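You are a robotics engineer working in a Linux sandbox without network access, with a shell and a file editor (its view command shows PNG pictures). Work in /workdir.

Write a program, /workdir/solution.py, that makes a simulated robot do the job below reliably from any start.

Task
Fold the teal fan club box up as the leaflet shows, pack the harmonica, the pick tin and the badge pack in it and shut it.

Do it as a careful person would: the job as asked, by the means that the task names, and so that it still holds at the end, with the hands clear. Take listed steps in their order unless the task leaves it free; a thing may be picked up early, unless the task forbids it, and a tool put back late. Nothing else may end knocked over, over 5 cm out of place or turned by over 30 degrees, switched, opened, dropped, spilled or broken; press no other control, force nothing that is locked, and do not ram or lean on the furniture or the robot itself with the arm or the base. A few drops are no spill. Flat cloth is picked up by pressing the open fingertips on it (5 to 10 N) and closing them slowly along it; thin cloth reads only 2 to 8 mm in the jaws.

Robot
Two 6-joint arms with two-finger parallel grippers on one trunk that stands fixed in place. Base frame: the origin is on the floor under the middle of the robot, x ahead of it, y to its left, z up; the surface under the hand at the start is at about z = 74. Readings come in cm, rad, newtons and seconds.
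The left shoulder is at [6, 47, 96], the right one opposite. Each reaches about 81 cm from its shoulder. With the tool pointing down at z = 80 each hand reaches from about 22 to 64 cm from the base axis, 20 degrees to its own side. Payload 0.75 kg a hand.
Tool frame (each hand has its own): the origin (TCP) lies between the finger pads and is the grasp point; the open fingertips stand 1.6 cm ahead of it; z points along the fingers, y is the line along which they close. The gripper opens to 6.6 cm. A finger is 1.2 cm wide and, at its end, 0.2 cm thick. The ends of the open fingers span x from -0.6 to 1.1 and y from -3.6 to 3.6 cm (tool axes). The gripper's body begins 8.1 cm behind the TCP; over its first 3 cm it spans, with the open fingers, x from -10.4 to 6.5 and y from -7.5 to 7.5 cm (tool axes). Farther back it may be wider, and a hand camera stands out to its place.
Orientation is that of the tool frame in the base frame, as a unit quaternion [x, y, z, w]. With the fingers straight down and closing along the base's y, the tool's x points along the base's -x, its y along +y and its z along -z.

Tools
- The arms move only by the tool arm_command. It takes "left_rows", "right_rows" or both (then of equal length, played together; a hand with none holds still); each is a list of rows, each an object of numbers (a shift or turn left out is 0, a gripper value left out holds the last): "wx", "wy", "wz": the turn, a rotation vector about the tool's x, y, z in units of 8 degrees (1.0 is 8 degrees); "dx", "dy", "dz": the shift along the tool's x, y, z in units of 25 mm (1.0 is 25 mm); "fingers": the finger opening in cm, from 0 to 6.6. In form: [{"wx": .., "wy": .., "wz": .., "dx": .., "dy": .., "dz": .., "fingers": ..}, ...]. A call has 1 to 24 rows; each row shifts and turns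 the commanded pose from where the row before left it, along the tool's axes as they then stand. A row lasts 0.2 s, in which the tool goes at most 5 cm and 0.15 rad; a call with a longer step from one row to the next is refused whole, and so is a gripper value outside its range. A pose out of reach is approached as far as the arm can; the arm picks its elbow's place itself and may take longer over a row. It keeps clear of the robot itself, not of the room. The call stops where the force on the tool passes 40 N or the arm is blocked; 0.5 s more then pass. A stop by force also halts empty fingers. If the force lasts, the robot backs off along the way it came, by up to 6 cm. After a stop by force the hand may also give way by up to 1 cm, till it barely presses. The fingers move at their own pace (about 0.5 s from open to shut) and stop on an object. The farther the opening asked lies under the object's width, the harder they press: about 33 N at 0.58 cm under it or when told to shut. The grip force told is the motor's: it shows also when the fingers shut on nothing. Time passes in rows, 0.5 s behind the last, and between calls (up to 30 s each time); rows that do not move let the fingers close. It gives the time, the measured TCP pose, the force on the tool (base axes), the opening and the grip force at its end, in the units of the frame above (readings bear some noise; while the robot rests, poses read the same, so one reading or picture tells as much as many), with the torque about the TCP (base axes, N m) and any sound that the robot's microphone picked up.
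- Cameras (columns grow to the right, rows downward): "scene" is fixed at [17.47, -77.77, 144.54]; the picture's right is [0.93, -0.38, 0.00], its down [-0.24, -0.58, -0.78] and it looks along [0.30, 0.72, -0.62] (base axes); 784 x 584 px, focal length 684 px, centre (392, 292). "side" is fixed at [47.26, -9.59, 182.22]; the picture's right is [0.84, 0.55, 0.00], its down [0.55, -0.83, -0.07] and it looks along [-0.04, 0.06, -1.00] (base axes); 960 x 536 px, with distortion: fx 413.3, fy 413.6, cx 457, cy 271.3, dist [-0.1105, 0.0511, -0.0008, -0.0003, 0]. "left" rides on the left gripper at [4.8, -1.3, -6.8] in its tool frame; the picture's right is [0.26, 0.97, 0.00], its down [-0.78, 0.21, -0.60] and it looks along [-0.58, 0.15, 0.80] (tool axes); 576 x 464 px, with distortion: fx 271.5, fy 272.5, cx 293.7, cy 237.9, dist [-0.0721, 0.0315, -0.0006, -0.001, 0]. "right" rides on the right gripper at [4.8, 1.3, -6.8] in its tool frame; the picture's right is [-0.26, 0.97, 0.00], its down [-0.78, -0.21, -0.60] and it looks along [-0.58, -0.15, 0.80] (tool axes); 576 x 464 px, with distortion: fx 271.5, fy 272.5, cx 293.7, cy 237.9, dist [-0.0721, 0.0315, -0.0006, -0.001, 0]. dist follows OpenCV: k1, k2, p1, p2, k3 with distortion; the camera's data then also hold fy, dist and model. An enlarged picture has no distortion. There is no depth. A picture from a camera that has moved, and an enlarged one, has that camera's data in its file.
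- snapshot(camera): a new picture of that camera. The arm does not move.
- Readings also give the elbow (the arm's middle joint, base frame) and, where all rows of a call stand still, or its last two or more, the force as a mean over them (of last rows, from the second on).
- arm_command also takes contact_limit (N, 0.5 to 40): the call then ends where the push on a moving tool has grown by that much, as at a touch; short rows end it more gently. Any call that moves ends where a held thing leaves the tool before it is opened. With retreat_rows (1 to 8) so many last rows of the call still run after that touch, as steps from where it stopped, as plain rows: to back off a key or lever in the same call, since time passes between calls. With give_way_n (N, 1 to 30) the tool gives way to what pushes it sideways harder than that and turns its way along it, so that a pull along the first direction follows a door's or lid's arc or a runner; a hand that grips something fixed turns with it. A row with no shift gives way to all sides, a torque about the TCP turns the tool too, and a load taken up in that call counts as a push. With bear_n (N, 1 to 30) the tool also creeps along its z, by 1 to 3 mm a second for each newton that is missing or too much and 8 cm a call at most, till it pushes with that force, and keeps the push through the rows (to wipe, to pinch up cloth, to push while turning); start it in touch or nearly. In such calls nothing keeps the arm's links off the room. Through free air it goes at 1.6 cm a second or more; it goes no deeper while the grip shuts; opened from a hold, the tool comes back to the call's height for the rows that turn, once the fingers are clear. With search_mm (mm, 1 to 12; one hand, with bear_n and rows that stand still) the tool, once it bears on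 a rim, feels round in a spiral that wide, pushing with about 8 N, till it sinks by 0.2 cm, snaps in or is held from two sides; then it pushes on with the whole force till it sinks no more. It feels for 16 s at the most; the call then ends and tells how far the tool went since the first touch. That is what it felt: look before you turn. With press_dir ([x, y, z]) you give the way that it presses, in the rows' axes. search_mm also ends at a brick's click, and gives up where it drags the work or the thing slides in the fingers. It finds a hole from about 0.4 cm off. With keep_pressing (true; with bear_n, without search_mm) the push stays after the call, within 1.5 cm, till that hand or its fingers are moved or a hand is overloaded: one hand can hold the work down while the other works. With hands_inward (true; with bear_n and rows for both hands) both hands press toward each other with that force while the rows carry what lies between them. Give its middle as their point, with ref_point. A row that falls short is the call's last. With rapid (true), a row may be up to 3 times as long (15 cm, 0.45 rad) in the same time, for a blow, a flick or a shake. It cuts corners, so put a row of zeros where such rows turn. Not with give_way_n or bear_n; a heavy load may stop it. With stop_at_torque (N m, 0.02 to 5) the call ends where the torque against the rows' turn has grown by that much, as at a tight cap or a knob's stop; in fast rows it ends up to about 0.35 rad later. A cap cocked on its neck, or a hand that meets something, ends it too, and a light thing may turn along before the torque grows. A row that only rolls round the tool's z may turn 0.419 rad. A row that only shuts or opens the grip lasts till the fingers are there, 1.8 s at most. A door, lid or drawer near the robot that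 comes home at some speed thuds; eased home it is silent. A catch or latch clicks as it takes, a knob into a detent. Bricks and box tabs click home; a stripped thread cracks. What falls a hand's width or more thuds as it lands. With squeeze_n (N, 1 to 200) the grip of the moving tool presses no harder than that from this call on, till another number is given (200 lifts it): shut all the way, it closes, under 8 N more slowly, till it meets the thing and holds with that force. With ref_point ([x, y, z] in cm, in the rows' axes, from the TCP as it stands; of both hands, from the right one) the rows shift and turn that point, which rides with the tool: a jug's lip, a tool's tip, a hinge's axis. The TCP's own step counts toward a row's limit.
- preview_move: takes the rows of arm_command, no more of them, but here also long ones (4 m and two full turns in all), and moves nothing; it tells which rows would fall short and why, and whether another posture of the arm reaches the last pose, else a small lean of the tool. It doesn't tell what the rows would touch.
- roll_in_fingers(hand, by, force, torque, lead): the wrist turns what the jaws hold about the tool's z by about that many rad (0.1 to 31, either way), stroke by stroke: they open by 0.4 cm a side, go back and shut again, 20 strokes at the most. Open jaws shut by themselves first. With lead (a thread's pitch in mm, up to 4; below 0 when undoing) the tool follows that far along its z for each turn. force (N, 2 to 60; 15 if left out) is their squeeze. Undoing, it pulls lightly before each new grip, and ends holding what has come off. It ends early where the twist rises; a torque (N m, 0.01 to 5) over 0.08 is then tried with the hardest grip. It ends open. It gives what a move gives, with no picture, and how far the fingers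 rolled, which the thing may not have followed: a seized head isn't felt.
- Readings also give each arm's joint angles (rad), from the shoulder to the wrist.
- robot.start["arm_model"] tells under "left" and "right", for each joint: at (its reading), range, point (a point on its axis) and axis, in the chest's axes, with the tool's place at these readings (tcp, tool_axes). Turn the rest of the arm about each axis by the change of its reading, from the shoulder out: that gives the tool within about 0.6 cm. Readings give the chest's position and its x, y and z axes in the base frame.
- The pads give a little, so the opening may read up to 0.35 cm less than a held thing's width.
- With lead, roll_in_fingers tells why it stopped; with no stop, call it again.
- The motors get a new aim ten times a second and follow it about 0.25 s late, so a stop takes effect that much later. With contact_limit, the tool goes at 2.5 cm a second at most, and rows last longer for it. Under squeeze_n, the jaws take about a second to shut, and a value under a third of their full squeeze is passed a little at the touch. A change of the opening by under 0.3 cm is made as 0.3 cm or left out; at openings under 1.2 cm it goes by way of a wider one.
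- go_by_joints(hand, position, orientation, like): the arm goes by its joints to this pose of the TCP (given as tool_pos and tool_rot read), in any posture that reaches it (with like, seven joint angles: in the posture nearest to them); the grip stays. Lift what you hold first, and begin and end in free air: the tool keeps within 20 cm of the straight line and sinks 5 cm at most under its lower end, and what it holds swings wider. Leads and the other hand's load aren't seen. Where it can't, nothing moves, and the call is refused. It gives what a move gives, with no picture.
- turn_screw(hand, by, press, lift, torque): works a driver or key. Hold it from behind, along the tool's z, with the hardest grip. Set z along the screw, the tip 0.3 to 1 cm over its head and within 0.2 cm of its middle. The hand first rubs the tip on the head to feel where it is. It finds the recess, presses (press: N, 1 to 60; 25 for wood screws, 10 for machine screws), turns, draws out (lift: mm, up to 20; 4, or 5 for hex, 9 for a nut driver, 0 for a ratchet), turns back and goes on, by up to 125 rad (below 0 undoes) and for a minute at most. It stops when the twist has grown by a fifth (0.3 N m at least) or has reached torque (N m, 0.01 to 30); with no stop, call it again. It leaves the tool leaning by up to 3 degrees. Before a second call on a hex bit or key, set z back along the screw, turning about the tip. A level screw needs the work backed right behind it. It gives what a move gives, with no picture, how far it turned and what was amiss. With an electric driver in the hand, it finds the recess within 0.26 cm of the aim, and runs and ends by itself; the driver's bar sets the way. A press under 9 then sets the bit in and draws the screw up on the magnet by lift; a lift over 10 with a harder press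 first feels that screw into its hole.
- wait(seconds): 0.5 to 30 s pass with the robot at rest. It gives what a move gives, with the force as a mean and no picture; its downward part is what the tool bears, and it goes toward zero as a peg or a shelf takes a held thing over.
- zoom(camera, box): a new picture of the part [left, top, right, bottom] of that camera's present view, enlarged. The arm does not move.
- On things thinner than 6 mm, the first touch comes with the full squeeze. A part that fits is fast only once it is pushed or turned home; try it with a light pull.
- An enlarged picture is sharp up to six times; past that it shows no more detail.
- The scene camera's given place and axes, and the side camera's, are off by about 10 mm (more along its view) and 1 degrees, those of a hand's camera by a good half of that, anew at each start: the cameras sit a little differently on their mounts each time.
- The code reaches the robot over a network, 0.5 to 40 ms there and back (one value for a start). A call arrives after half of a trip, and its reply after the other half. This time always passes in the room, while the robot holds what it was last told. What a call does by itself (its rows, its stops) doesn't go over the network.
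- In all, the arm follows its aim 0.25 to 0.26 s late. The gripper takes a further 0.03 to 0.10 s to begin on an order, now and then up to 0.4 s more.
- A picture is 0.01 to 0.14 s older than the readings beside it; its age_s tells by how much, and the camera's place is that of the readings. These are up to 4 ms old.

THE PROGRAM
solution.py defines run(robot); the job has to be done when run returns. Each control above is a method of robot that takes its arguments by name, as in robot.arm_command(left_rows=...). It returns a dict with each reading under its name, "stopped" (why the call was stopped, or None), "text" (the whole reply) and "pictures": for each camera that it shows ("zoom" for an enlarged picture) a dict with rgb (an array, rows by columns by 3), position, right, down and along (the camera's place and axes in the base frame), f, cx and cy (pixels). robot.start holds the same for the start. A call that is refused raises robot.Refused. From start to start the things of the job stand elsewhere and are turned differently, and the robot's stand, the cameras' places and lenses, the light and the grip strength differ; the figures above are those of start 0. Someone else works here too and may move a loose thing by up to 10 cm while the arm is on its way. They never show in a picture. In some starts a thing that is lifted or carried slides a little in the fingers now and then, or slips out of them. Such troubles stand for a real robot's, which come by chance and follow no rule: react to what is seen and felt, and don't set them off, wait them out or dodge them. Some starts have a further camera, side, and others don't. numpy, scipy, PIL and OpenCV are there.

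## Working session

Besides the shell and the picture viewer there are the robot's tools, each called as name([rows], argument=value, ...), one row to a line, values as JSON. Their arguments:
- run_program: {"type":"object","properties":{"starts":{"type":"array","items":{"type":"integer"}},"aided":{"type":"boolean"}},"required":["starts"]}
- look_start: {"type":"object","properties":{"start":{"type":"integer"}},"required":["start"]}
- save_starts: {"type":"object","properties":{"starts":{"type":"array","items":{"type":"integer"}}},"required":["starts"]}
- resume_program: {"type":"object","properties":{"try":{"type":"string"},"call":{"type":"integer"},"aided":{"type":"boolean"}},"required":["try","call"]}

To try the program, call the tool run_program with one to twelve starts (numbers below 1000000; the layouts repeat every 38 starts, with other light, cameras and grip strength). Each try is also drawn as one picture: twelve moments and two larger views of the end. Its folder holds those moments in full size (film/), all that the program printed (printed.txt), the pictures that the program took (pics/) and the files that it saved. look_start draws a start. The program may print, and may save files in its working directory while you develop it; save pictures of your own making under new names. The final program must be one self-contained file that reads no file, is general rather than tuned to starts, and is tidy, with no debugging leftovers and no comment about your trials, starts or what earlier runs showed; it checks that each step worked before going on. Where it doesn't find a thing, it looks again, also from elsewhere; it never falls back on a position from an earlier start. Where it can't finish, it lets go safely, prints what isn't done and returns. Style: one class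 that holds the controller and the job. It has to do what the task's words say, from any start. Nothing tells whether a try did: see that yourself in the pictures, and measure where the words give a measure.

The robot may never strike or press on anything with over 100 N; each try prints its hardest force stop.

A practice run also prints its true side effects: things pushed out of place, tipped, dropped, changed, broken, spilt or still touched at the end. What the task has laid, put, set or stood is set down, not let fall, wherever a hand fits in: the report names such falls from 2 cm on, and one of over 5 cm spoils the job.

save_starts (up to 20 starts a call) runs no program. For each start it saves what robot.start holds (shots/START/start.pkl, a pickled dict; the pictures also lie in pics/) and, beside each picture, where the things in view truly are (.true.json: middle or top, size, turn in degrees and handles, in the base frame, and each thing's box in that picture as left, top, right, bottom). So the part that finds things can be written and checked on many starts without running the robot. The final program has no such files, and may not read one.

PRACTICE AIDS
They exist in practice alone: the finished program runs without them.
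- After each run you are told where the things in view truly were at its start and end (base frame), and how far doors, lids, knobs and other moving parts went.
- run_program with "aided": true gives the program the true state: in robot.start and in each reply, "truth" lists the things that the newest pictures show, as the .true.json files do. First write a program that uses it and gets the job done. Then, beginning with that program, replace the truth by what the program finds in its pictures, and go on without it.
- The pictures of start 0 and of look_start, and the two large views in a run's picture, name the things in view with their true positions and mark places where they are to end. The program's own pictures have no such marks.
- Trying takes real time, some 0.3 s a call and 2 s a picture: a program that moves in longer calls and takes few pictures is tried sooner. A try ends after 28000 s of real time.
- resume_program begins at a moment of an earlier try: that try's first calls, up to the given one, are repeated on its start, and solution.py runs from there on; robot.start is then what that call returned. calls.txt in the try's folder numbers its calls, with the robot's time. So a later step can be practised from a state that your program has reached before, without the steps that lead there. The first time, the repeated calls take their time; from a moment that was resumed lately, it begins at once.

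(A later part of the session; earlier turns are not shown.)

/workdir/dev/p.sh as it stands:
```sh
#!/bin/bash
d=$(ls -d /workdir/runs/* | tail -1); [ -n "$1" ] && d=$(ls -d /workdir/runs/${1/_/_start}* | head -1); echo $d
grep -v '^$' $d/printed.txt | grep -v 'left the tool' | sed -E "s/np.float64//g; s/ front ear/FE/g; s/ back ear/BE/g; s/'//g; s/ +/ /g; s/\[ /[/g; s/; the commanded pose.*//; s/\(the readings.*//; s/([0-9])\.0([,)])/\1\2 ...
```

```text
truly, parts that move: teal fan club box inner wall turns from 90 (shut) to 0 (open) degrees: 0 at the start, -0.2 to 126.4 on the way, 95.3 at the end; teal fan club box wall top turns from 90 (shut) to 0 (open) degrees: -0 at the start, -3.8 to 94 on the way, 83.8 at the end; teal fan club box right side turns from 90 (shut) to 0 (open) degrees: -0 at the start, -0 to 145.4 on the way, 89.2 at the end; teal fan club box front wall turns from 90 (shut) to 0 (open) degrees: -0 at the start, -1.8 to 94.5 on the way, 89.5 at the end; teal fan club box right front ear turns from 90 (shut) to 0 (open) degrees: -0 at the start, -25.7 to 138.2 on the way, 89.6 at the end; teal fan club box back wall turns from 90 (shut) to 0 (open) degrees: -0 at the start, -1.4 to 90.5 on the way, 87.4 at the end; teal fan club box left side turns from 90 (shut) to 0 (open) degrees: -0 at the start, -0 to 144.5 on the way, 89.2 at the end; teal fan club box right back ear turns from 90 (shut) to 0 (open) degrees: 0 at the start, -25.6 to 138.9 on the way, 89.4 at the end

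start 120: the program crashed; ended at 1371 s after 795 calls; force stops 2, the hardest at 46 N; side effects: none; picture: runs/072_start120/film.png
truly, at the start (base frame, cm): teal fan club box middle [43.2, -16.3, 74.2], turned 153.0 degrees; harmonica middle [55.7, 34.0, 75.8], turned -175.0 degrees; teal fan club box inside top [43.1, -16.4, 74.3], turned 153.0 degrees; pick tin middle [56.5, 26.0, 75.8], turned -175.0 degrees; badge pack middle [57.4, 16.6, 75.9], turned -175.0 degrees; teal fan club box right front ear middle [38.9, -1.4, 74.2], turned to -0.0 degrees (shut 90.0, open 0.0); teal fan club box right side middle [33.7, -11.4, 74.2], turned to -0.0 degrees (shut 90.0, open 0.0); picking board middle [56.6, 24.5, 74.4], turned -175.0 degrees; teal fan club box front wall middle [48.3, -6.4, 74.2], turned to -0.0 degrees (shut 90.0, open 0.0); teal fan club box wall top middle [49.7, -3.8, 74.2], turned to -0.0 degrees (shut 90.0, open 0.0); teal fan club box inner wall middle [50.9, -1.4, 74.2], turned to 0.0 degrees (shut 90.0, open 0.0); teal fan club box right back ear middle [28.6, -21.2, 74.2], turned to -0.0 degrees (shut 90.0, open 0.0); teal fan club box back wall middle [38.0, -26.2, 74.2], turned to -0.1 degrees (shut 90.0, open 0.0); teal fan club box left front ear middle [57.8, -11.2, 74.2], turned to -0.0 degrees (shut 90.0, open 0.0); teal fan club box left side middle [52.6, -21.2, 74.2], turned to -0.0 degrees (shut 90.0, open 0.0); teal fan club box right lid wing middle [24.4, -31.5, 74.1], turned to 0.0 degrees (shut 90.0, open 0.0)
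truly, at the end (base frame, cm): teal fan club box middle [35.2, 0.5, 74.1], turned -180.0 degrees; harmonica middle [55.7, 34.0, 75.8], turned -175.0 degrees; teal fan club box inside top [35.2, 0.4, 74.3], turned -180.0 degrees; pick tin middle [56.5, 26.0, 75.8], turned -175.0 degrees; badge pack middle [57.4, 16.6, 75.9], turned -175.0 degrees; teal fan club box right back ear middle [29.8, -8.0, 76.7], turned to 85.0 degrees (shut 90.0, open 0.0); teal fan club box left back ear middle [40.6, -8.2, 76.7], turned to 81.0 degrees (shut 90.0, open 0.0); teal fan club box back wall middle [35.2, -10.5, 75.1], turned to 22.9 degrees (shut 90.0, open 0.0); teal fan club box lid middle [35.2, -19.7, 80.4], turned to 8.6 degrees (shut 90.0, open 0.0); teal fan club box right side middle [27.0, 0.5, 76.7], turned to 89.5 degrees (shut 90.0, open 0.0); teal fan club box left side middle [43.4, 0.5, 76.7], turned to 88.9 degrees (shut 90.0, open 0.0); teal fan club box right lid wing middle [27.4, -19.0, 82.2], turned to 87.6 degrees (shut 90.0, open 0.0); teal fan club box left lid wing middle [42.8, -19.0, 82.2], turned to 92.9 degrees (shut 90.0, open 0.0); teal fan club box wall top middle [35.2, 8.9, 79.2], turned to 86.3 degrees (shut 90.0, open 0.0); teal fan club box inner wall middle [35.2, 8.5, 76.7], turned to 92.8 degrees (shut 90.0, open 0.0); teal fan club box front wall middle [35.2, 9.2, 76.7], turned to 89.4 degrees (shut 90.0, open 0.0)
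truly, parts that move: teal fan club box right front ear turns from 90 (shut) to 0 (open) degrees: -0 at the start, -14.9 to 137.8 on the way, 89.6 at the end; teal fan club box right side turns from 90 (shut) to 0 (open) degrees: -0 at the start, -0 to 141.8 on the way, 89.5 at the end; teal fan club box front wall turns from 90 (shut) to 0 (open) degrees: -0 at the start, -3.7 to 96.9 on the way, 89.4 at the end; teal fan club box wall top turns from 90 (shut) to 0 (open) degrees: -0 at the start, -0.9 to 94 on the way, 86.3 at the end; teal fan club box inner wall turns from 90 (shut) to 0 (open) degrees: 0 at the start, -6.6 to 122.3 on the way, 92.8 at the end; teal fan club box right back ear turns from 90 (shut) to 0 (open) degrees: -0 at the start, -14.9 to 142.4 on the way, 85 at the end; teal fan club box back wall turns from 90 (shut) to 0 (open) degrees: -0.1 at the start, -0.9 to 78.2 on the way, 22.9 at the end; teal fan club box left front ear turns from 90 (shut) to 0 (open) degrees: -0 at the start, -12.9 to 142.1 on the way, 89.6 at the end
itch 789 (35.2, 0.5, 74.1, 0.0, 0) {} aim [-6.   -9.85 27.12] is [-6.   -9.84 27.1 ] F [2. 2. 2.] w 6.6 0.1
   NOTE call 790 left hand out of reach, approached as far as the arm can: row 1 (row 1: the arm would meet the other arm; short by 1.8 cm and 0.017 rad)
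raise the back wall: a pose was out of reach
  hitch 791 (35.2, 0.5, 74.1, 0.0, 0) {} aim [-6.   -9.85 27.12] is [-6.   -9.84 27.1 ] F [2. 2. 1.] w 6.6 0.0
Not done
   NOTE call 792 left hand out of reach, approached as far as the arm can: row 1 (row 1: the arm would meet the other arm; short by 0.9 cm and 0.017 rad)
   NOTE call 795 left hand out of reach, approached as far as the arm can: row 1 (row 1: the arm would meet the other arm; short by 2.3 cm and 0.017 rad)
Traceback (most recent call last):
  File "solution.py", line 1922, in run
    try: experiment(j)
         ~~~~~~~~~~^^^
  File "solution.py", line 2009, in experiment
    TODO.extend(map(list,FUZZ.get(layout(j),[])));install(j);steps(j)
                                                             ~~~~~^^^
  File "solution.py", line 1953, in steps
    print('##', k, P[k][0]); j.step = k; j.attempt(*P[k]); j.checkpoint(f's{k+1}')
                                         ~~~~~~~~~^^^^^^^
  File "solution.py", line 1995, in att
    try: old(s,title,*a)
         ~~~^^^^^^^^^^^^
  File "solution.py", line 1842, in attempt
    raise Trouble
<run_path>.Trouble

During handling of the above exception, another exception occurred:

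Traceback (most recent call last):
  File "solution.py", line 1923, in run
    except Trouble: print('Not done'); j.withdraw()
                                       ~~~~~~~~~~^^
  File "solution.py", line 1797, in withdraw
    self.park(hand)
    ~~~~~~~~~^^^^^^
  File "solution.py", line 947, in park
    self.move(hand, [high, home])
    ~~~~~~~~~^^^^^^^^^^^^^^^^^^^^
  File "solution.py", line 1979, in m
    return move(hand,poses,*a,**k)
  File "solution.py", line 631, in move
    if self.play({hand: rows + [{"dx": 0}] * rest}, **options):
       ~~~~~~~~~^^^^^^^^^^^^^^^^^^^^^^^^^^^^^^^^^^^^^^^^^^^^^^
  File "solution.py", line 1895, in play
    ok = BoxPacker.play(s, rows, **o)
  File "solution.py", line 541, in play
    raise Hitch("a pose was out of reach")
<run_path>.Hitch: a pose was out of reach

start 121: the program ran to its end; ended at 2185 s after 1281 calls; force stops 4, the hardest at 48 N; side effects: none; picture: runs/072_start121/film.png
truly, at the start (base frame, cm): teal fan club box middle [42.6, -13.0, 74.2], turned 134.0 degrees; harmonica middle [36.6, 14.3, 75.8], turned -95.0 degrees; teal fan club box inside top [42.4, -13.1, 74.3], turned 134.0 degrees; pick tin middle [44.5, 13.5, 75.8], turned -95.0 degrees; badge pack middle [54.0, 12.7, 75.9], turned -95.0 degrees; teal fan club box back wall middle [34.5, -20.7, 74.2], turned to -0.0 degrees (shut 90.0, open 0.0); teal fan club box left back ear middle [41.9, -28.3, 74.2], turned to -0.0 degrees (shut 90.0, open 0.0); teal fan club box left side middle [49.9, -20.7, 74.2], turned to -0.0 degrees (shut 90.0, open 0.0); picking board middle [46.0, 13.4, 74.4], turned -95.0 degrees; teal fan club box lid middle [26.8, -28.0, 74.1], turned to 0.0 degrees (shut 90.0, open 0.0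); teal fan club box left lid wing middle [33.2, -35.2, 74.1], turned to 0.0 degrees (shut 90.0, open 0.0); teal fan club box right back ear middle [27.2, -12.9, 74.2], turned to -0.0 degrees (shut 90.0, open 0.0); teal fan club box right front ear middle [43.3, 2.5, 74.2], turned to -0.0 degrees (shut 90.0, open 0.0); teal fan club box right side middle [35.2, -5.3, 74.2], turned to -0.0 degrees (shut 90.0, open 0.0); teal fan club box front wall middle [50.6, -5.2, 74.2], turned to -0.0 degrees (shut 90.0, open 0.0); teal fan club box left front ear middle [58.1, -12.9, 74.2], turned to -0.0 degrees (shut 90.0, open 0.0)
truly, at the end (base frame, cm): teal fan club box middle [34.9, -2.0, 74.1], turned 179.0 degrees; harmonica middle [34.5, -7.3, 75.2], turned 0.0 degrees; teal fan club box inside top [34.9, -2.2, 74.3], turned 179.0 degrees; pick tin middle [31.5, -0.7, 75.2], turned -91.0 degrees; badge pack middle [38.2, -1.0, 75.3], turned -92.0 degrees; teal fan club box lid flap middle [34.1, -31.8, 80.2], turned to 69.7 degrees (shut 90.0, open 0.0); teal fan club box right lid wing middle [26.7, -23.3, 78.3], turned to 92.8 degrees (shut 90.0, open 0.0); teal fan club box lid middle [34.3, -23.6, 76.3], turned to 9.2 degrees (shut 90.0, open 0.0); teal fan club box left lid wing middle [42.1, -23.7, 78.3], turned to 87.3 degrees (shut 90.0, open 0.0); teal fan club box right back ear middle [29.3, -10.6, 76.7], turned to 82.3 degrees (shut 90.0, open 0.0); teal fan club box back wall middle [34.6, -13.2, 74.3], turned to 3.7 degrees (shut 90.0, open 0.0); teal fan club box wall top middle [35.1, 6.3, 79.1], turned to 91.7 degrees (shut 90.0, open 0.0); teal fan club box left back ear middle [40.0, -10.7, 76.7], turned to 84.5 degrees (shut 90.0, open 0.0);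 teal fan club box front wall middle [35.1, 6.7, 76.7], turned to 89.4 degrees (shut 90.0, open 0.0); teal fan club box inner wall middle [35.1, 6.0, 76.7], turned to 87.5 degrees (shut 90.0, open 0.0); picking board middle [46.0, 13.4, 74.4], turned -95.0 degrees
truly, parts that move: teal fan club box back wall turns from 90 (shut) to 0 (open) degrees: -0 at the start, -1.2 to 78.3 on the way, 3.7 at the end; teal fan club box left back ear turns from 90 (shut) to 0 (open) degrees: -0 at the start, -13.4 to 143 on the way, 84.5 at the end; teal fan club box left side turns from 90 (shut) to 0 (open) degrees: -0 at the start, -0 to 141 on the way, 89.5 at the end; teal fan club box lid turns from 90 (shut) to 0 (open) degrees: 0 at the start, -0.4 to 24.9 on the way, 9.2 at the end; teal fan club box left lid wing turns from 90 (shut) to 0 (open) degrees: 0 at the start, 0 to 152.4 on the way, 87.3 at the end; teal fan club box right back ear turns from 90 (shut) to 0 (open) degrees: -0 at the start, -23.2 to 139.3 on the way, 82.3 at the end; teal fan club box right front ear turns from 90 (shut) to 0 (open) degrees: -0 at the start, -23.2 to 136.3 on the way, 89.6 at the end; teal fan club box right side turns from 90 (shut) to 0 (open) degrees: -0 at the start, -0 to 144.5 on the way, 89.5 at the end

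start 122: the program ran to its end; ended at 1848 s after 1146 calls; force stops 2, the hardest at 47 N; side effects: none; picture: runs/072_start122/film.png
truly, at the start (base frame, cm): teal fan club box middle [39.6, -1.5, 74.1], turned -148.0 degrees; harmonica middle [41.7, 33.3, 75.8], turned -108.0 degrees; teal fan club box inside top [39.7, -1.7, 74.3], turned -148.0 degrees; pick tin middle [49.3, 30.9, 75.8], turned -108.0 degrees; badge pack middle [58.4, 28.0, 75.9], turned -108.0 degrees; teal fan club box right side middle [30.5, -7.2, 74.1], turned to -0.0 degrees (shut 90.0, open 0.0); teal fan club box front wall middle [33.6, 7.9, 74.1], turned to -0.0 degrees (shut 90.0, open 0.0); teal fan club box right front ear middle [24.6, 2.3, 74.1], turned to -0.0 degrees (shut 90.0, open 0.0); teal fan club box back wall middle [45.5, -11.0, 74.1], turned to -0.0 degrees (shut 90.0, open 0.0); teal fan club box right back ear middle [36.5, -16.6, 74.1], turned to 0.0 degrees (shut 90.0, open 0.0); teal fan club box wall top middle [32.1, 10.3, 74.1], turned to -0.0 degrees (shut 90.0, open 0.0); teal fan club box left side middle [48.6, 4.1, 74.1], turned to -0.0 degrees (shut 90.0, open 0.0); picking board middle [50.8, 30.5, 74.4], turned -108.0 degrees; teal fan club box inner wall middle [30.6, 12.7, 74.1], turned to 0.0 degrees (shut 90.0, open 0.0); teal fan club box left front ear middle [42.6, 13.7, 74.1], turned to -0.0 degrees (shut 90.0, open 0.0); teal fan club box left back ear middle [54.5, -5.3, 74.1], turned to 0.0 degrees (shut 90.0, open 0.0)
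truly, at the end (base frame, cm): teal fan club box middle [36.3, -10.7, 74.1], turned 177.0 degrees; harmonica middle [35.7, -16.4, 75.2], turned 178.0 degrees; teal fan club box inside top [36.3, -10.9, 74.3], turned 177.0 degrees; pick tin middle [33.1, -8.9, 75.2], turned -88.0 degrees; badge pack middle [39.7, -9.3, 75.3], turned -93.0 degrees; teal fan club box lid flap middle [36.0, -16.8, 95.2], turned to 30.0 degrees (shut 90.0, open 0.0); teal fan club box lid middle [35.8, -20.4, 85.9], turned to 53.7 degrees (shut 90.0, open 0.0); teal fan club box right lid wing middle [28.2, -18.0, 85.8], turned to 90.3 degrees (shut 90.0, open 0.0); teal fan club box left lid wing middle [43.6, -18.8, 85.8], turned to 90.3 degrees (shut 90.0, open 0.0); teal fan club box right back ear middle [30.4, -18.9, 76.7], turned to 86.5 degrees (shut 90.0, open 0.0); teal fan club box back wall middle [35.7, -20.9, 76.1], turned to 51.3 degrees (shut 90.0, open 0.0); teal fan club box left back ear middle [41.2, -19.5, 76.7], turned to 86.5 degrees (shut 90.0, open 0.0); teal fan club box right side middle [28.1, -10.2, 76.7], turned to 89.1 degrees (shut 90.0, open 0.0); picking board middle [50.8, 30.5, 74.4], turned -108.0 degrees; teal fan club box left side middle [44.5, -11.2, 76.7], turned to 89.1 degrees (shut 90.0, open 0.0); teal fan club box wall top middle [36.8, -2.4, 79.2], turned to 81.6 degrees (shut 90.0, open 0.0)
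truly, parts that move: teal fan club box right side turns from 90 (shut) to 0 (open) degrees: -0 at the start, -0 to 140.3 on the way, 89.1 at the end; teal fan club box front wall turns from 90 (shut) to 0 (open) degrees: -0 at the start, -0.6 to 101.1 on the way, 89.5 at the end; teal fan club box right front ear turns from 90 (shut) to 0 (open) degrees: -0 at the start, -11.8 to 146.6 on the way, 89.6 at the end; teal fan club box back wall turns from 90 (shut) to 0 (open) degrees: -0 at the start, -0.6 to 90.6 on the way, 51.3 at the end; teal fan club box right back ear turns from 90 (shut) to 0 (open) degrees: 0 at the start, -11.8 to 135.2 on the way, 86.5 at the end; teal fan club box wall top turns from 90 (shut) to 0 (open) degrees: -0 at the start, -2 to 94 on the way, 81.6 at the end; teal fan club box left side turns from 90 (shut) to 0 (open) degrees: -0 at the start, -0 to 143.9 on the way, 89.1 at the end; teal fan club box inner wall turns from 90 (shut) to 0 (open) degrees: 0 at the start, 0 to 125.6 on the way, 97.5 at the end

start 123: the program ran to its end; ended at 1785 s after 1073 calls; force stops 2, the hardest at 51 N; side effects: none; picture: runs/072_start123/film.png
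truly, at the start (base frame, cm): teal fan club box middle [41.7, -7.4, 74.2], turned 179.0 degrees; harmonica middle [47.4, 23.4, 75.8], turned 39.0 degrees; teal fan club box inside top [41.7, -7.6, 74.3], turned 179.0 degrees; pick tin middle [42.3, 29.7, 75.8], turned 39.0 degrees; badge pack middle [36.3, 37.0, 75.9], turned 39.0 degrees; picking board middle [41.4, 30.8, 74.4], turned 39.0 degrees; teal fan club box right side middle [31.1, -7.1, 74.2], turned to -0.0 degrees (shut 90.0, open 0.0); teal fan club box right front ear middle [31.4, 4.1, 74.2], turned to -0.0 degrees (shut 90.0, open 0.0); teal fan club box front wall middle [42.0, 3.8, 74.2], turned to -0.0 degrees (shut 90.0, open 0.0); teal fan club box wall top middle [42.1, 6.6, 74.2], turned to -0.0 degrees (shut 90.0, open 0.0); teal fan club box inner wall middle [42.2, 9.4, 74.2], turned to 0.0 degrees (shut 90.0, open 0.0); teal fan club box right back ear middle [30.8, -18.2, 74.2], turned to -0.0 degrees (shut 90.0, open 0.0); teal fan club box back wall middle [41.5, -18.6, 74.2], turned to -0.1 degrees (shut 90.0, open 0.0); teal fan club box left side middle [52.4, -7.7, 74.2], turned to -0.0 degrees (shut 90.0, open 0.0); teal fan club box left front ear middle [52.7, 3.6, 74.2], turned to -0.0 degrees (shut 90.0, open 0.0); teal fan club box left back ear middle [52.1, -18.8, 74.2], turned to -0.0 degrees (shut 90.0, open 0.0)
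truly, at the end (base frame, cm): teal fan club box middle [35.5, -9.8, 74.1], turned 178.0 degrees; harmonica middle [34.6, -14.9, 75.2], turned -2.0 degrees; teal fan club box inside top [35.5, -9.9, 74.3], turned 178.0 degrees; pick tin middle [32.3, -8.0, 75.2], turned -92.0 degrees; badge pack middle [39.0, -8.2, 75.3], turned 88.0 degrees; teal fan club box right back ear middle [29.8, -17.9, 76.7], turned to 89.5 degrees (shut 90.0, open 0.0); teal fan club box back wall middle [35.2, -18.5, 76.7], turned to 89.2 degrees (shut 90.0, open 0.0); picking board middle [41.4, 30.8, 74.4], turned 39.0 degrees; teal fan club box left back ear middle [40.6, -18.3, 76.7], turned to 89.5 degrees (shut 90.0, open 0.0); teal fan club box lid middle [35.5, -10.3, 79.3], turned to 90.0 degrees (shut 90.0, open 0.0); teal fan club box right lid wing middle [27.8, -9.7, 77.3], turned to 91.1 degrees (shut 90.0, open 0.0); teal fan club box right side middle [27.3, -9.5, 76.7], turned to 89.1 degrees (shut 90.0, open 0.0); teal fan club box left lid wing middle [43.2, -10.3, 77.3], turned to 89.0 degrees (shut 90.0, open 0.0); teal fan club box left side middle [43.7, -10.1, 76.7], turned to 89.1 degrees (shut 90.0, open 0.0); teal fan club box wall top middle [35.8, -1.4, 79.2], turned to 78.0 degrees (shut 90.0, open 0.0); teal fan club box lid flap middle [35.8, -2.2, 77.3], turned to 89.9 degrees (shut 90.0, open 0.0)
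truly, parts that move: teal fan club box right side turns from 90 (shut) to 0 (open) degrees: -0 at the start, -0 to 143.9 on the way, 89.1 at the end; teal fan club box right front ear turns from 90 (shut) to 0 (open) degrees: -0 at the start, -21.5 to 135.3 on the way, 89.6 at the end; teal fan club box front wall turns from 90 (shut) to 0 (open) degrees: -0 at the start, -1.5 to 94.5 on the way, 89.6 at the end; teal fan club box wall top turns from 90 (shut) to 0 (open) degrees: -0 at the start, -3.6 to 94.2 on the way, 78 at the end; teal fan club box inner wall turns from 90 (shut) to 0 (open) degrees: 0 at the start, -0.4 to 123.8 on the way, 101 at the end; teal fan club box right back ear turns from 90 (shut) to 0 (open) degrees: -0 at the start, -21.5 to 132.1 on the way, 89.5 at the end; teal fan club box back wall turns from 90 (shut) to 0 (open) degrees: -0.1 at the start, -0.7 to 90.5 on the way, 89.2 at the end; teal fan club box left side turns from 90 (shut) to 0 (open) degrees: -0 at the start, -0 to 143.3 on the way, 89.1 at the end

start 124: the program ran to its end; ended at 2073 s after 1219 calls; force stops 3, the hardest at 40 N; side effects: none; picture: runs/072_start124/film.png
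truly, at the start (base frame, cm): teal fan club box middle [44.3, -13.4, 74.1], turned 152.0 degrees; harmonica middle [51.1, 35.7, 75.8], turned -174.0 degrees; teal fan club box inside top [44.2, -13.6, 74.3], turned 152.0 degrees; pick tin middle [51.9, 27.7, 75.8], turned -174.0 degrees; badge pack middle [52.9, 18.3, 75.9], turned -174.0 degrees; picking board middle [52.0, 26.3, 74.4], turned -174.0 degrees; teal fan club box right side middle [34.9, -8.4, 74.1], turned to -0.0 degrees (shut 90.0, open 0.0); teal fan club box right back ear middle [29.7, -18.2, 74.1], turned to 0.0 degrees (shut 90.0, open 0.0); teal fan club box right front ear middle [40.2, 1.5, 74.1], turned to -0.0 degrees (shut 90.0, open 0.0); teal fan club box back wall middle [39.1, -23.3, 74.1], turned to -0.0 degrees (shut 90.0, open 0.0); teal fan club box right lid wing middle [25.4, -28.5, 74.1], turned to 0.0 degrees (shut 90.0, open 0.0); teal fan club box inner wall middle [52.2, 1.4, 74.1], turned to 0.0 degrees (shut 90.0, open 0.0); teal fan club box wall top middle [50.9, -1.0, 74.1], turned to -0.0 degrees (shut 90.0, open 0.0); teal fan club box lid middle [34.1, -32.7, 74.1], turned to 0.0 degrees (shut 90.0, open 0.0); teal fan club box front wall middle [49.6, -3.5, 74.1], turned to -0.0 degrees (shut 90.0, open 0.0); teal fan club box left side middle [53.7, -18.4, 74.1], turned to -0.0 degrees (shut 90.0, open 0.0)
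truly, at the end (base frame, cm): teal fan club box middle [35.3, -9.8, 74.1], turned -179.0 degrees; harmonica middle [34.9, -14.7, 75.2], turned -180.0 degrees; teal fan club box inside top [35.3, -10.0, 74.3], turned -179.0 degrees; pick tin middle [32.1, -8.0, 75.2], turned 92.0 degrees; badge pack middle [38.6, -7.9, 75.3], turned 91.0 degrees; teal fan club box right back ear middle [30.1, -18.2, 76.7], turned to 89.4 degrees (shut 90.0, open 0.0); teal fan club box back wall middle [35.4, -18.6, 76.7], turned to 87.4 degrees (shut 90.0, open 0.0); teal fan club box left back ear middle [40.8, -18.0, 76.7], turned to 89.4 degrees (shut 90.0, open 0.0); teal fan club box lid middle [35.3, -10.5, 79.2], turned to 92.3 degrees (shut 90.0, open 0.0); teal fan club box right lid wing middle [27.5, -10.3, 77.2], turned to 89.0 degrees (shut 90.0, open 0.0); teal fan club box right side middle [27.1, -9.9, 76.7], turned to 89.8 degrees (shut 90.0, open 0.0); teal fan club box left lid wing middle [42.9, -10.0, 77.2], turned to 93.6 degrees (shut 90.0, open 0.0); picking board middle [52.1, 26.2, 74.4], turned -174.0 degrees; teal fan club box left side middle [43.4, -9.6, 76.7], turned to 89.3 degrees (shut 90.0, open 0.0); teal fan club box wall top middle [35.1, -1.4, 79.2], turned to 90.0 degrees (shut 90.0, open 0.0); teal fan club box lid flap middle [35.1, -2.3, 77.2], turned to 87.3 degrees (shut 90.0, open 0.0)
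truly, parts that move: teal fan club box right side turns from 90 (shut) to 0 (open) degrees: -0 at the start, -0 to 141.4 on the way, 89.8 at the end; teal fan club box right back ear turns from 90 (shut) to 0 (open) degrees: 0 at the start, -14.2 to 138.9 on the way, 89.4 at the end; teal fan club box right front ear turns from 90 (shut) to 0 (open) degrees: -0 at the start, -14.2 to 148.9 on the way, 89.6 at the end; teal fan club box back wall turns from 90 (shut) to 0 (open) degrees: -0 at the start, -0.9 to 90.5 on the way, 87.4 at the end; teal fan club box right lid wing turns from 90 (shut) to 0 (open) degrees: 0 at the start, 0 to 150.3 on the way, 89 at the end; teal fan club box inner wall turns from 90 (shut) to 0 (open) degrees: 0 at the start, -0.1 to 126.1 on the way, 89.1 at the end; teal fan club box wall top turns from 90 (shut) to 0 (open) degrees: -0 at the start, -3.3 to 93.9 on the way, 90 at the end; teal fan club box lid turns from 90 (shut) to 0 (open) degrees: 0 at the start, -0.5 to 92.3 on the way, 92.3 at the end

start 125: the program ran to its end; ended at 1776 s after 1036 calls; force stops 2, the hardest at 40 N; side effects: none; picture: runs/072_start125/film.png
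truly, at the start (base frame, cm): teal fan club box middle [32.3, -11.8, 74.2], turned -152.0 degrees; harmonica middle [50.6, 18.6, 75.8], turned 72.0 degrees; teal fan club box inside top [32.4, -11.9, 74.3], turned -152.0 degrees; pick tin middle [43.0, 21.0, 75.8], turned 72.0 degrees; badge pack middle [33.9, 23.9, 75.9], turned 72.0 degrees; teal fan club box front wall middle [27.1, -1.9, 74.2], turned to -0.0 degrees (shut 90.0, open 0.0); teal fan club box wall top middle [25.8, 0.6, 74.2], turned to -0.0 degrees (shut 90.0, open 0.0); teal fan club box inner wall middle [24.5, 3.1, 74.2], turned to 0.0 degrees (shut 90.0, open 0.0); teal fan club box left front ear middle [36.5, 3.1, 74.2], turned to -0.0 degrees (shut 90.0, open 0.0); picking board middle [41.5, 21.4, 74.4], turned 72.0 degrees; teal fan club box right front ear middle [17.7, -6.8, 74.2], turned to -0.0 degrees (shut 90.0, open 0.0); teal fan club box left side middle [41.8, -6.8, 74.2], turned to -0.0 degrees (shut 90.0, open 0.0); teal fan club box right side middle [22.9, -16.8, 74.2], turned to -0.0 degrees (shut 90.0, open 0.0); teal fan club box back wall middle [37.5, -21.7, 74.2], turned to -0.1 degrees (shut 90.0, open 0.0); teal fan club box left back ear middle [46.9, -16.7, 74.2], turned to -0.0 degrees (shut 90.0, open 0.0); teal fan club box right back ear middle [28.1, -26.6, 74.2], turned to -0.0 degrees (shut 90.0, open 0.0)
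truly, at the end (base frame, cm): teal fan club box right back ear middle [30.4, -17.4, 76.7], turned to 89.4 degrees (shut 90.0, open 0.0); teal fan club box back wall middle [35.8, -17.6, 76.7], turned to 87.5 degrees (shut 90.0, open 0.0); picking board middle [41.5, 21.4, 74.4], turned 72.0 degrees; teal fan club box lid middle [35.5, -9.5, 79.2], turned to 92.5 degrees (shut 90.0, open 0.0); teal fan club box right lid wing middle [27.7, -9.5, 77.2], turned to 87.9 degrees (shut 90.0, open 0.0); teal fan club box right side middle [27.3, -9.2, 76.7], turned to 89.2 degrees (shut 90.0, open 0.0); teal fan club box left lid wing middle [43.1, -8.9, 77.2], turned to 91.7 degrees (shut 90.0, open 0.0); teal fan club box left side middle [43.6, -8.5, 76.7], turned to 89.2 degrees (shut 90.0, open 0.0); teal fan club box wall top middle [35.1, -0.5, 79.2], turned to 89.1 degrees (shut 90.0, open 0.0); teal fan club box lid flap middle [35.1, -1.3, 77.1], turned to 86.6 degrees (shut 90.0, open 0.0); teal fan club box inner wall middle [35.1, -0.8, 76.7], turned to 90.7 degrees (shut 90.0, open 0.0); teal fan club box front wall middle [35.1, -0.1, 76.7], turned to 89.5 degrees (shut 90.0, open 0.0)
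truly, parts that move: teal fan club box front wall turns from 90 (shut) to 0 (open) degrees: -0 at the start, -3.2 to 94.5 on the way, 89.5 at the end; teal fan club box wall top turns from 90 (shut) to 0 (open) degrees: -0 at the start, -2.9 to 93.9 on the way, 89.1 at the end; teal fan club box inner wall turns from 90 (shut) to 0 (open) degrees: 0 at the start, -0.1 to 123.5 on the way, 90.7 at the end; teal fan club box left front ear turns from 90 (shut) to 0 (open) degrees: -0 at the start, -22.5 to 139.8 on the way, 89.6 at the end; teal fan club box right front ear turns from 90 (shut) to 0 (open) degrees: -0 at the start, -9.5 to 138 on the way, 89.6 at the end; teal fan club box left side turns from 90 (shut) to 0 (open) degrees: -0 at the start, -0 to 144.3 on the way, 89.2 at the end; teal fan club box right side turns from 90 (shut) to 0 (open) degrees: -0 at the start, -0 to 139.2 on the way, 89.2 at the end; teal fan club box back wall turns from 90 (shut) to 0 (open) degrees: -0.1 at the start, -0.9 to 90.5 on the way, 87.5 at the end
```

```bash
cd /workdir; for s in 117 122; do echo "=== $s"; W=200 dev/p.sh 072_$s | sed -n '/^## 15/,$p' | grep -v "swing\|NOTE" | sed -E 's/,?(harmonica|pick tin|badge pack): \([^)]*\)//g' | cut -c1-170 | head -36; done
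```

```text
=== 117
## 15 shut the lid
 lid seen 839 (34.7,-10.3,1,0) aim [0.02 -20.62 23.03] is [-0.01 -20.62 22.88] F [-4 -3 -2.] w 6.58 0.1
 est [35.3 -10.1 1 ] {top: (93,1),inner: (88,2),farBE: (80,3)}
 ridge 845 (34.7,-10.3,1,0) aim [0 8.3 5.3] is [-0.05 8.37 5.18] F [-4 5 22.] w 0.0 14.5
 lid 40 860 (34.7,-10.3,1,0) aim [-0 -2.33 11.41] is [0.17 -2.55 11.31] F [-4 -5 1.] w 6.58 0.1
 lid 67 863 (34.7,-10.3,1,0) {lid: 66.4} aim [-0 -0.46 8.72] is [0.15 -0.61 8.61] F [-4 -5 2.] w 6.58 0.0
INJECTED no tuck
 lid 81 866 (34.8,-10.2,1,0) {lid: 79.9} aim [-0 0.2 6.61] is [0.24 0.27 6.69] F [-2 -3 2.] w 6.6 0.4
 press 0 868 (34.7,-10.2,1,0) {lid: 86.3,flap: 34.1} aim [-0 0.34 5.28] is [0.18 0.63 5.74] F [-1 -3 9.] w 6.6 0.6
 shut 874 (34.8,-10.1,1,0) {lid: 52.5,flap: 46.1,nearBE: 86.4,farBE: 86.4} aim [0.18 0.66 25.69] is [0.12 0.72 25.87] F [1 1 -2.] w 6.58 0.1
 shut? True lid 90.7 1.1 out 1.312 876 (34.8,-10.1,1,0) {back: 51.3} aim [-6.28 -0.29 27.32] is [-6.2 -0.29 27.19] F [-4 -6 -3.] w 6.58 0.1
shut the lid: the lid does not stay shut
 hitch 876 (34.8,-10.1,1,0) aim [-6.28 -0.29 27.32] is [-6.2 -0.29 27.19] F [-4 -6 -3.] w 6.58 0.1
 recovered 886 (34.8,-10.1,1,0) aim [0.15 -2 26.82] is [0.2 -2.04 26.84] F [5 6 1.] w 6.58 0.1
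 est [35.6 -9.8 1 ] {top: (93,1),inner: (88,2),far: (92,1)}
 lid seen 888 (34.8,-10.1,1,0) aim [0.1 -12 26.55] is [0.13 -12.03 26.7 ] F [5 5 2.] w 6.58 0.1
 est [35.5 -9.7 1 ] {top: (93,1),inner: (88,2),back: (48,1),lid: (57,1),farBE: (83,1)}
 ridge 896 (34.8,-10.1,1,0) aim [0 8.3 5.3] is [-0.25 8.69 4.92] F [-5 7 23.] w 0.0 3.5
 lid 40 907 (34.8,-10.1,1,0) aim [0 -1.77 10.8 ] is [0.11 -1.95 10.68] F [-4 -6 -0.] w 6.58 0.1
 lid 67 910 (34.8,-10.1,1,0) {back: 85.2,lid: 73.0} aim [-0 -0.46 8.72] is [0.15 -0.45 8.67] F [-5 -6 2.] w 6.6 0.0
 tucked 913 (35.1,-10.3,0,0) {flap: 77.8} aim [0 6.65 6.86] is [0.59 7.82 5.79] F [-6 11 -3.] w 0.0
 lid 80 915 (35.7,-10.4,-2,0) {back: 86.9,lid: 74.7,flap: 67.5} aim [-0 0.17 6.75] is [1.07 -0.17 
 lid 81 918 (35.1,-10.2,1,0) {lid: 83.3,flap: 34.5} aim [-0 0.2 6.61] is [0.34 0.32 6.78] F [0 -1 2
 press 0 920 (35,-10.2,1,0) {back: 90.5,lid: 86.6,flap: 30.9} aim [-0 0.34 5.28] is [-0.02 0.94 5.75] F [-0 -1 8.] w 6.58 0.0
 shut 926 (35.1,-10.1,1,0) {lid: 53.1,flap: 35.7,nearBE: 86.4,farBE: 86.4} aim [0 0.92 25.69] is [-0.1 0.93 25.85] F [0 1 -3.] w 6.58 0.1
 shut? True lid 90.0 3.9 out 1.303 928 (35.1,-10.1,1,0) {back: 51.3} aim [-6.5 0.04 27.32] is [-6.44 0.03 27.19] F [-5 -5 -3.] w 6.58 0.0
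shut the lid: the lid does not stay shut
 hitch 928 (35.1,-10.1,1,0) aim [-6.5 0.04 27.32] is [-6.44 0.03 27.19] F [-5 -5 -3.] w 6.58 0.0
 recovered 938 (35.1,-10.1,1,0) aim [0.12 -1.97 26.82] is [0.18 -2.01 26.79] F [3 4 0.] w 6.58 0.1
 est [35.9 -9.9 0.6] {top: (93,1),inner: (88,2),far: (92,1)}
 lid seen 940 (35.1,-10.1,1,0) aim [0.08 -11.73 27.29] is [0.06 -11.73 27.34] F [5 5 2.] w 6.58 0.0
 est [35.8 -9.8 0.7] {top: (93,1),inner: (88,2),back: (48,1),lid: (57,1)}
 ridge 948 (35.1,-10.2,1,0) aim [0 8.3 5.3] is [-0.04 8.35 5.12] F [-6 6 23.] w 0.0 21.4
 lid 40 959 (35.1,-10.2,1,0) aim [0 -1.77 10.8 ] is [0.03 -1.86 10.69] F [-4 -6 -0.] w 6.58 0.0
 lid 67 962 (35.1,-10.2,1,0) {back: 85.2,lid: 73.0} aim [-0 -0.46 8.72] is [0.13 -0.37 8.7 ] F [-4 -5 -0.] w 6.6 0.3
 tucked 965 (35.6,-10.6,-1,0) {flap: 62.2} aim [0 6.65 6.86] is [0.94 8.13 5.64] F [-6 13 -2.] w 0.0 2
=== 122
## 15 shut the lid
 lid seen 901 (35,-9.6,0,0) aim [-0.21 -20.46 23.25] is [-0.21 -20.49 23.2 ] F [-4 -2 -1.] w 6.6 0.0
 est [35 -9.5 0.1] {top: (92,1),inner: (88,2)}
 ridge 907 (35,-9.6,0,0) aim [0 8.3 5.3] is [-0.06 8.2 5.26] F [-2 5 22.] w 0.0 23.1
 lid 40 922 (35,-9.6,0,0) aim [-0 -2.33 11.41] is [0.05 -2.4 11.41] F [-3 -4 3.] w 6.6 0.1
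 lid 67 925 (35,-9.6,0,0) {lid: 66.8} aim [-0 -0.46 8.72] is [-0 -0.53 8.74] F [-3 -5 2.] w 6.6 0.1
shut the lid: INJECTED at lid 67
 hitch 925 (35,-9.6,0,0) aim [-0 -0.46 8.72] is [-0 -0.53 8.74] F [-3 -5 2.] w 6.6 0.1
 recovered 940 (35,-9.5,-1,0) {back: 45.8,lid: 34.5,nearBE: 85.6,farBE: 85.6} aim [0.07 -2 26.82] is [0.06 -1.98 26.7 ] F [7 7 2.] w 6.6 0.0
 est [35.1 -9.4 0 ] {top: (92,1),inner: (88,2),lid: (38,2),flap: (55,2)}
 lid seen 942 (35,-9.5,-1,0) aim [0.06 -15.56 27.22] is [0.16 -15.72 27.34] F [6 3 1.] w 6.6 0.1
 est [35.1 -9.4 -0 ] {top: (92,1),inner: (88,2)}
 ridge 952 (35,-9.5,-1,0) aim [-0 8.3 5.3] is [-0.14 8.53 5.18] F [-7 9 25.] w 0.0 23.0
 lid 40 963 (35.1,-9.5,-1,0) aim [0 -1.77 10.8 ] is [0.08 -1.74 10.75] F [-4 -5 1.] w 6.6 0.0
 lid 67 966 (35.1,-9.5,-1,0) {lid: 67.4} aim [-0 -0.46 8.72] is [0.08 -0.47 8.66] F [-3 -4 2.] w 6.6 0.1
 tucked 969 (35.1,-10.2,-1,0) {back: 85.5,lid: 74.9,flap: 92.6} aim [0 6.65 6.86] is [0.48 7.04 6
 lid 80 971 (35.2,-10.3,-1,0) {back: 90.5} aim [-0 0.17 6.75] is [0.16 0.29 7.94] F [-10 -15 24.] w 6.6 0.1
 lid 81 974 (35.4,-10,-2,0) {} aim [-0 0.2 6.61] is [0.42 0.64 7.97] F [-7 -10 21.] w 6.6 0.0
shut the lid: the flap did not get behind the front wall
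 hitch 974 (35.4,-10,-2,0) aim [-0 0.2 6.61] is [0.42 0.64 7.97] F [-7 -10 21.] w 6.6 0.0
 recovered 989 (35.5,-10,-2,0) {back: 48.6,lid: 42.1,flap: 59,nearBE: 85.9,farBE: 85.9} aim [0.12 -2.01 26.82] is [0.07 -2.06 26.72] F [2 2 -2.] w 6.6 0.1
 est [35.7 -9.9 -1 ] {top: (92,1),inner: (88,2),lid: (39,1),far wing: (94,1)}
 lid seen 991 (35.5,-10,-2,0) aim [0.09 -13.78 27.1 ] is [0.1 -13.81 27.1 ] F [5 5 1.] w 6.6 0.0
 est [35.6 -9.9 -1.1] {top: (92,1),inner: (88,2),back: (53,1),lid: (37,1),far wing: (94,1)}
 ridge 999 (35.5,-10,-2,0) aim [-0 8.3 5.3] is [-0.29 8.5 5.2 ] F [-7 10 24.] w 0.0 16.7
 lid 40 1010 (35.5,-10,-2,0) aim [0 -1.77 10.8 ] is [0.03 -1.88 10.72] F [-4 -4 0.] w 6.6 0.1
 lid 67 1013 (35.5,-10,-2,0) {lid: 70.1} aim [-0 -0.46 8.72] is [0.06 -0.5 8.63] F [-3 -3 2.] w 6.6 0.0
 tucked 1016 (35.6,-11,-2,0) {back: 85.6,lid: 75.4,flap: 88.7} aim [0 6.65 6.86] is [0.31 6.97 6.9 ] 
 lid 80 1018 (35.6,-11.1,-2,0) {back: 90.5} aim [-0 0.17 6.75] is [0.07 0.2 7.92] F [-10 -15 24.] w 6.6 0.7
 lid 81 1021 (35.8,-10.8,-3,0) {lid: 81,flap: 59.2} aim [-0 0.2 6.61] is [0.24 0.51 6.91] F [1 0 3.] w 6.6 0.0
 press 0 1023 (35.8,-10.8,-3,0) {lid: 86.7,flap: 29.2} aim [-0 0.34 5.28] is [0.12 0.86 5.89] F [-1 -3 9.] w 6.6 0.0
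 press 4 1025 (35.8,-10.8,-3,0) {flap: 13.5} aim [-0 0.34 5.28] is [0.12 0.84 5.72] F [-0 -2 14.] w 6.58 0.1
 shut 1031 (35.8,-10.7,-3,0) {lid: 53.5,flap: 30.9,nearBE: 86.5,farBE: 86.5} aim [0.12 0.86 25.69] is [0.24 0.86 25.68] F [1 1 -2.] w 6.6 0.1
 shut? True lid 90.0 3.9 out 1.322 1033 (35.8,-10.7,-3,0) {back: 51.3} aim [-6.84 0.39 27.32] is [-6.67 0.39 27.18] F [-5 -7 -3.] w 6.6 0.0
shut the lid: the lid does not stay shut
 hitch 1033 (35.8,-10.7,-3,0) aim [-6.84 0.39 27.32] is [-6.67 0.39 27.18] F [-5 -7 -3.] w 6.6 0.0
```

```bash
cd /workdir; for s in 114 116 119 123 120 121; do echo "=== $s"; W=200 dev/p.sh 072_$s | sed -n '/^## 11/,/^## 12/p' | grep -v "NOTE" | cut -c1-170 | head -22; done
```

```text
=== 114
## 11 raise the back wall
 steered 663 (35.1,-10,-1,0) aim [-13.53 0.06 2.35] is [-13.59 0.16 2.46] F [4 6 0.] w 0.19 33.7
 took 688 (35.2,-10.2,0,0) {flap: 59.9} aim [-2 -30.78 1.74] is [-2.2 -30.79 1.57] F [1 1 3.] w 0.22 14.4
 up 691 (35.2,-10.2,0,0) {top: 85.5,inner: 93.7,back: 70.7,flap: 25.9,nearBE: 88.1,farBE: 88.1} aim [-2 -5.97 22.67] is [-2.19 -5.91 22.26] F [-7 -8 -1.] w 0.22 14.4
 lifted 693 (35.2,-10.2,0,0) aim [-2 -5.97 22.67] is [-2.16 -5.88 22.28] F [-4 -5 0.] w 0.22 15.0
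 lowered 695 (35.3,-10.2,0,0) {lid: 18.2,flap: 64,nearBE: 84.8,farBE: 84.8} aim [-2 -20.22 18.7 ] is [-1.97 -20.39 18.52] F [5 4 0.] w 0.22 14.5
 let go 698 (35.3,-10.2,0,0) {back: 31,flap: 58.9,nearBE: 83.3,farBE: 83.3} aim [-1.95 -17.29 23.65] is [-2 -17.15 23.56] F [-5 -4 -2.] w 4.96 0.0
 left off 701 (35.2,-10.2,0,0) aim [-1.95 -17.29 23.65] is [-1.99 -17.1 23.6 ] F [-4 -4 -1.] w 4.96 0.2
 back 705 (35.2,-10.2,0,0) {lid: 11.3} aim [-0.07 -20.26 23.67] is [0.04 -20.3 23.8 ] F [5 2 2.] w 6.56 0.0
 est [34.8 -10 0.4] {top: (93,1),inner: (88,2),lid: (15,2),flap: (54,1),farBE: (80,3)}
== checkpoint s12 call 705 t 1259.4
## 12 pack the harmonica
=== 116
## 11 raise the back wall
 steered 704 (34.4,-10.1,-1,0) aim [-12.9 -0.16 2.35] is [-12.86 -0.2 2.39] F [3 6 -0.] w 0.18 31.7
 took 728 (34.4,-10.3,-1,0) {flap: 60.8} aim [-2 -30.81 1.73] is [-1.69 -31.08 1.75] F [-2 -1 -0.] w 0.21 18.7
 up 731 (34.3,-10.6,-2,0) {top: 79.1,inner: 99.9,back: 67.3,flap: 23.7,nearBE: 87.6,farBE: 87.9} aim [-2 -5.97 22.67] is [-1.88 -6.09 22.25] F [-7 -9 -3.] w 0.23 13.4
 lifted 733 (34.3,-10.6,-2,0) aim [-2 -5.97 22.67] is [-1.84 -6.02 22.26] F [-4 -5 -2.] w 0.23 12.8
 lowered 735 (34.3,-10.6,-2,0) {lid: 27.1,flap: 60.5,nearBE: 83.3,farBE: 84.5} aim [-2 -20.22 18.7 ] is [-2.13 -20.31 18.7 ] F [4 4 1.] w 0.22 13.3
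 let go 738 (34.3,-10.6,-2,0) {back: 29.7,flap: 56.5} aim [-2.13 -17.24 23.86] is [-2.07 -17.28 23.59] F [-3 -5 -2.] w 5.01 0.0
 left off 741 (34.3,-10.6,-2,0) aim [-2.13 -17.24 23.86] is [-2.04 -17.24 23.63] F [-3 -3 -2.] w 5.01 0.1
 back 745 (34.3,-10.6,-2,0) {lid: 17.2} aim [0.57 -20 23.68] is [0.57 -20.09 23.82] F [5 3 1.] w 6.6 0.0
 est [35.2 -10.4 -1.9] {top: (94,1),inner: (88,2),nearBE: (75,3)}
== checkpoint s12 call 745 t 1335.4
## 12 pack the harmonica
=== 119
## 11 raise the back wall
 steered 754 (35.2,-9.7,1,0) aim [-12.66 0.06 2.35] is [-12.61 0.08 2.39] F [4 6 -1.] w 0.19 33.1
 took 776 (35.3,-9.9,1,0) aim [-2 -30.75 1.76] is [-2.19 -30.85 1.69] F [-1 -2 2.] w 0.21 17.7
 up 779 (35.3,-9.9,1,0) {top: 84,inner: 95.1,back: 74.2,flap: 25.5,nearBE: 88.3,farBE: 88.3} aim [-2 -5.97 22.67] is [-2.11 -5.91 22.32] F [-6 -10 -3.] w 0.21 17.2
 lifted 781 (35.3,-10,1,0) aim [-2 -5.97 22.67] is [-2.07 -5.82 22.36] F [-4 -6 -2.] w 0.21 17.6
 lowered 783 (35.3,-10,1,0) {lid: 18,flap: 62.2,nearBE: 84.9,farBE: 84.9} aim [-2 -20.22 18.7 ] is [-2.09 -20.21 18.74] F [3 4 2.] w 0.21 17.5
 let go 786 (35.3,-10,1,0) {back: 32.7,flap: 58.4} aim [-1.96 -17.22 23.84] is [-2.01 -17.3 23.83] F [-3 -5 -2.] w 5.0 0.1
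 left off 789 (35.3,-9.9,1,0) aim [-1.96 -17.22 23.84] is [-1.95 -17.18 23.84] F [-4 -4 -0.] w 5.0 0.0
 back 793 (35.3,-9.9,1,0) {lid: 11.9} aim [-0.02 -20.15 23.63] is [0.13 -20.18 23.82] F [5 4 2.] w 6.59 0.1
 est [35 -10 0.5] {top: (93,1),inner: (88,2),farBE: (78,3)}
== checkpoint s12 call 793 t 1392.1
## 12 pack the harmonica
=== 123
## 11 raise the back wall
 steered 835 (34.8,-10.3,0,0) aim [-11.13 -0.57 2.35] is [-11.1 -0.51 2.4 ] F [2 5 0.] w 0.18 29.0
 took 858 (34.9,-10.4,0,0) {flap: 61.3} aim [-2 -30.75 1.76] is [-2.06 -30.74 1.83] F [2 -0 0.] w 0.23 14.0
 up 861 (34.8,-10.6,-1,0) {top: 77.9,inner: 101.1,back: 76,lid: 24,flap: 25.5,nearBE: 88.4,farBE: 88.4} aim [-2 -5.97 22.67] is [-2.17 -5.93 22.56] F [-6 -9 -6.] w 0.23 1
 lifted 863 (34.9,-10.6,-1,0) aim [-2 -5.97 22.67] is [-2.14 -5.89 22.56] F [-3 -6 -4.] w 0.23 13.8
 lowered 865 (34.9,-10.6,-1,0) {back: 37.7,lid: 20.7,flap: 61.8,nearBE: 84.1,farBE: 84.2} aim [-2 -20.22 18.7 ] is [-2.2 -20.23 18.69] F [3 5 1.] w 0.23 14.1
 let go 868 (34.9,-10.6,-1,0) {back: 34.4,lid: 16.2,flap: 58.6} aim [-2.07 -17.35 23.88] is [-1.95 -17.35 23.99] F [-4 -4 -2.] w 5.04 0.0
 left off 871 (34.8,-10.6,-1,0) aim [-2.07 -17.35 23.88] is [-1.93 -17.31 24.04] F [-2 -5 -1.] w 5.04 0.0
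 back 875 (34.8,-10.6,-1,0) aim [0.04 -20.22 23.64] is [0.01 -20.21 23.65] F [5 3 0.] w 6.6 0.2
 est [35.1 -9.9 0.3] {top: (93,1),inner: (88,2),nearBE: (77,3)}
== checkpoint s12 call 875 t 1510.2
## 12 pack the harmonica
=== 120
## 11 raise the back wall
 steered 740 (35.1,-9.7,0,0) aim [-12.72 0.51 2.35] is [-12.87 0.64 2.4 ] F [3 7 -1.] w 0.19 31.4
 took 764 (35.1,-9.8,0,0) {flap: 61.0} aim [-2 -30.78 1.74] is [-2.29 -30.71 1.61] F [-0 -1 1.] w 0.22 14.7
 up 767 (35.2,-9.8,0,0) {top: 86.3,inner: 92.8,back: 78.2,lid: 21,flap: 27,nearBE: 88.8,farBE: 88.7} aim [-2 -5.97 22.67] is [-2.19 -6.01 22.44] F [-6 -10 -5.] w 0.22 14.
raise the back wall: INJECTED at up
 hitch 767 (35.2,-9.8,0,0) aim [-2 -5.97 22.67] is [-2.19 -6.01 22.44] F [-6 -10 -5.] w 0.22 14.3
raise the back wall: a pose was out of reach
 hitch 782 (35.2,0.5,0,0) {back: 22.9,lid: 8.6,nearBE: 85,farBE: 81.0} aim [-5.86 -10.16 27.32] is [-6.06 -9.86 27.11] F [-4 -4 -2.] w 6.6 0.0
raise the back wall: a pose was out of reach
 hitch 784 (35.2,0.5,0,0) aim [-5.86 -10.16 27.32] is [-6.02 -9.87 27.11] F [-2 -3 -1.] w 6.6 0.1
raise the back wall: a pose was out of reach
 hitch 789 (35.2,0.5,0,0) aim [-6 -9.85 27.12] is [-6 -9.84 27.1 ] F [2 2 2.] w 6.6 0.1
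raise the back wall: a pose was out of reach
 hitch 791 (35.2,0.5,0,0) aim [-6 -9.85 27.12] is [-6 -9.84 27.1 ] F [2 2 1.] w 6.6 0.0
Not done
Traceback (most recent call last):
 File "solution.py",line 1922,in run
 try: experiment(j)
 ~~~~~~~~~~^^^
 File "solution.py",line 2009,in experiment
 TODO.extend(map(list,FUZZ.get(layout(j),[])));install(j);steps(j)
 ~~~~~^^^
=== 121
## 11 raise the back wall
 steered 816 (34.5,-10.6,-1,0) aim [-15.14 0.12 2.35] is [-15.17 0.06 2.38] F [4 6 -1.] w 0.22 20.7
 STOPPED call 829 stopped in row 3 (left hand): the force on the tool passed its limit at 40 N 
 took 839 (34.5,-10.5,-1,0) {flap: 60.0} aim [-2 -30.83 1.71] is [-1.78 -31.04 1.72] F [-0 -3 -0.] w 0.22 13.0
 up 842 (34.5,-10.5,-1,0) {top: 90.7,inner: 88.5,back: 77.6,flap: 26.3,nearBE: 88.7,farBE: 88.7} aim [-2 -5.97 22.67] is [-2.04 -5.87 22.31] F [-5 -8 -3.] w 0.22 12.7
 lifted 844 (34.5,-10.5,-1,0) aim [-2 -5.97 22.67] is [-2.03 -5.82 22.33] F [-3 -4 -1.] w 0.22 13.2
 lowered 846 (34.5,-10.5,-1,0) {lid: 15.8,flap: 62.3,nearBE: 85.6,farBE: 85.6} aim [-2 -20.22 18.7 ] is [-1.99 -20.26 18.81] F [5 4 2.] w 0.22 13.3
 let go 849 (34.5,-10.5,-1,0) {back: 34.2,flap: 59.2} aim [-1.98 -17.22 23.99] is [-2.13 -17.25 23.87] F [-5 -6 -1.] w 5.0 0.1
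 left off 852 (34.5,-10.5,-1,0) aim [-1.98 -17.22 23.99] is [-2.13 -17.21 23.92] F [-4 -5 -1.] w 5.0 0.1
 back 856 (34.5,-10.5,-1,0) {lid: 9.8} aim [-0 -20.24 23.69] is [0.05 -20.26 23.76] F [5 4 2.] w 6.59 0.2
 est [35.2 -10 -0.4] {flap: (56,1),nearBE: (78,3),farBE: (81,3)}
== checkpoint s12 call 856 t 1488.3
## 12 pack the harmonica
```

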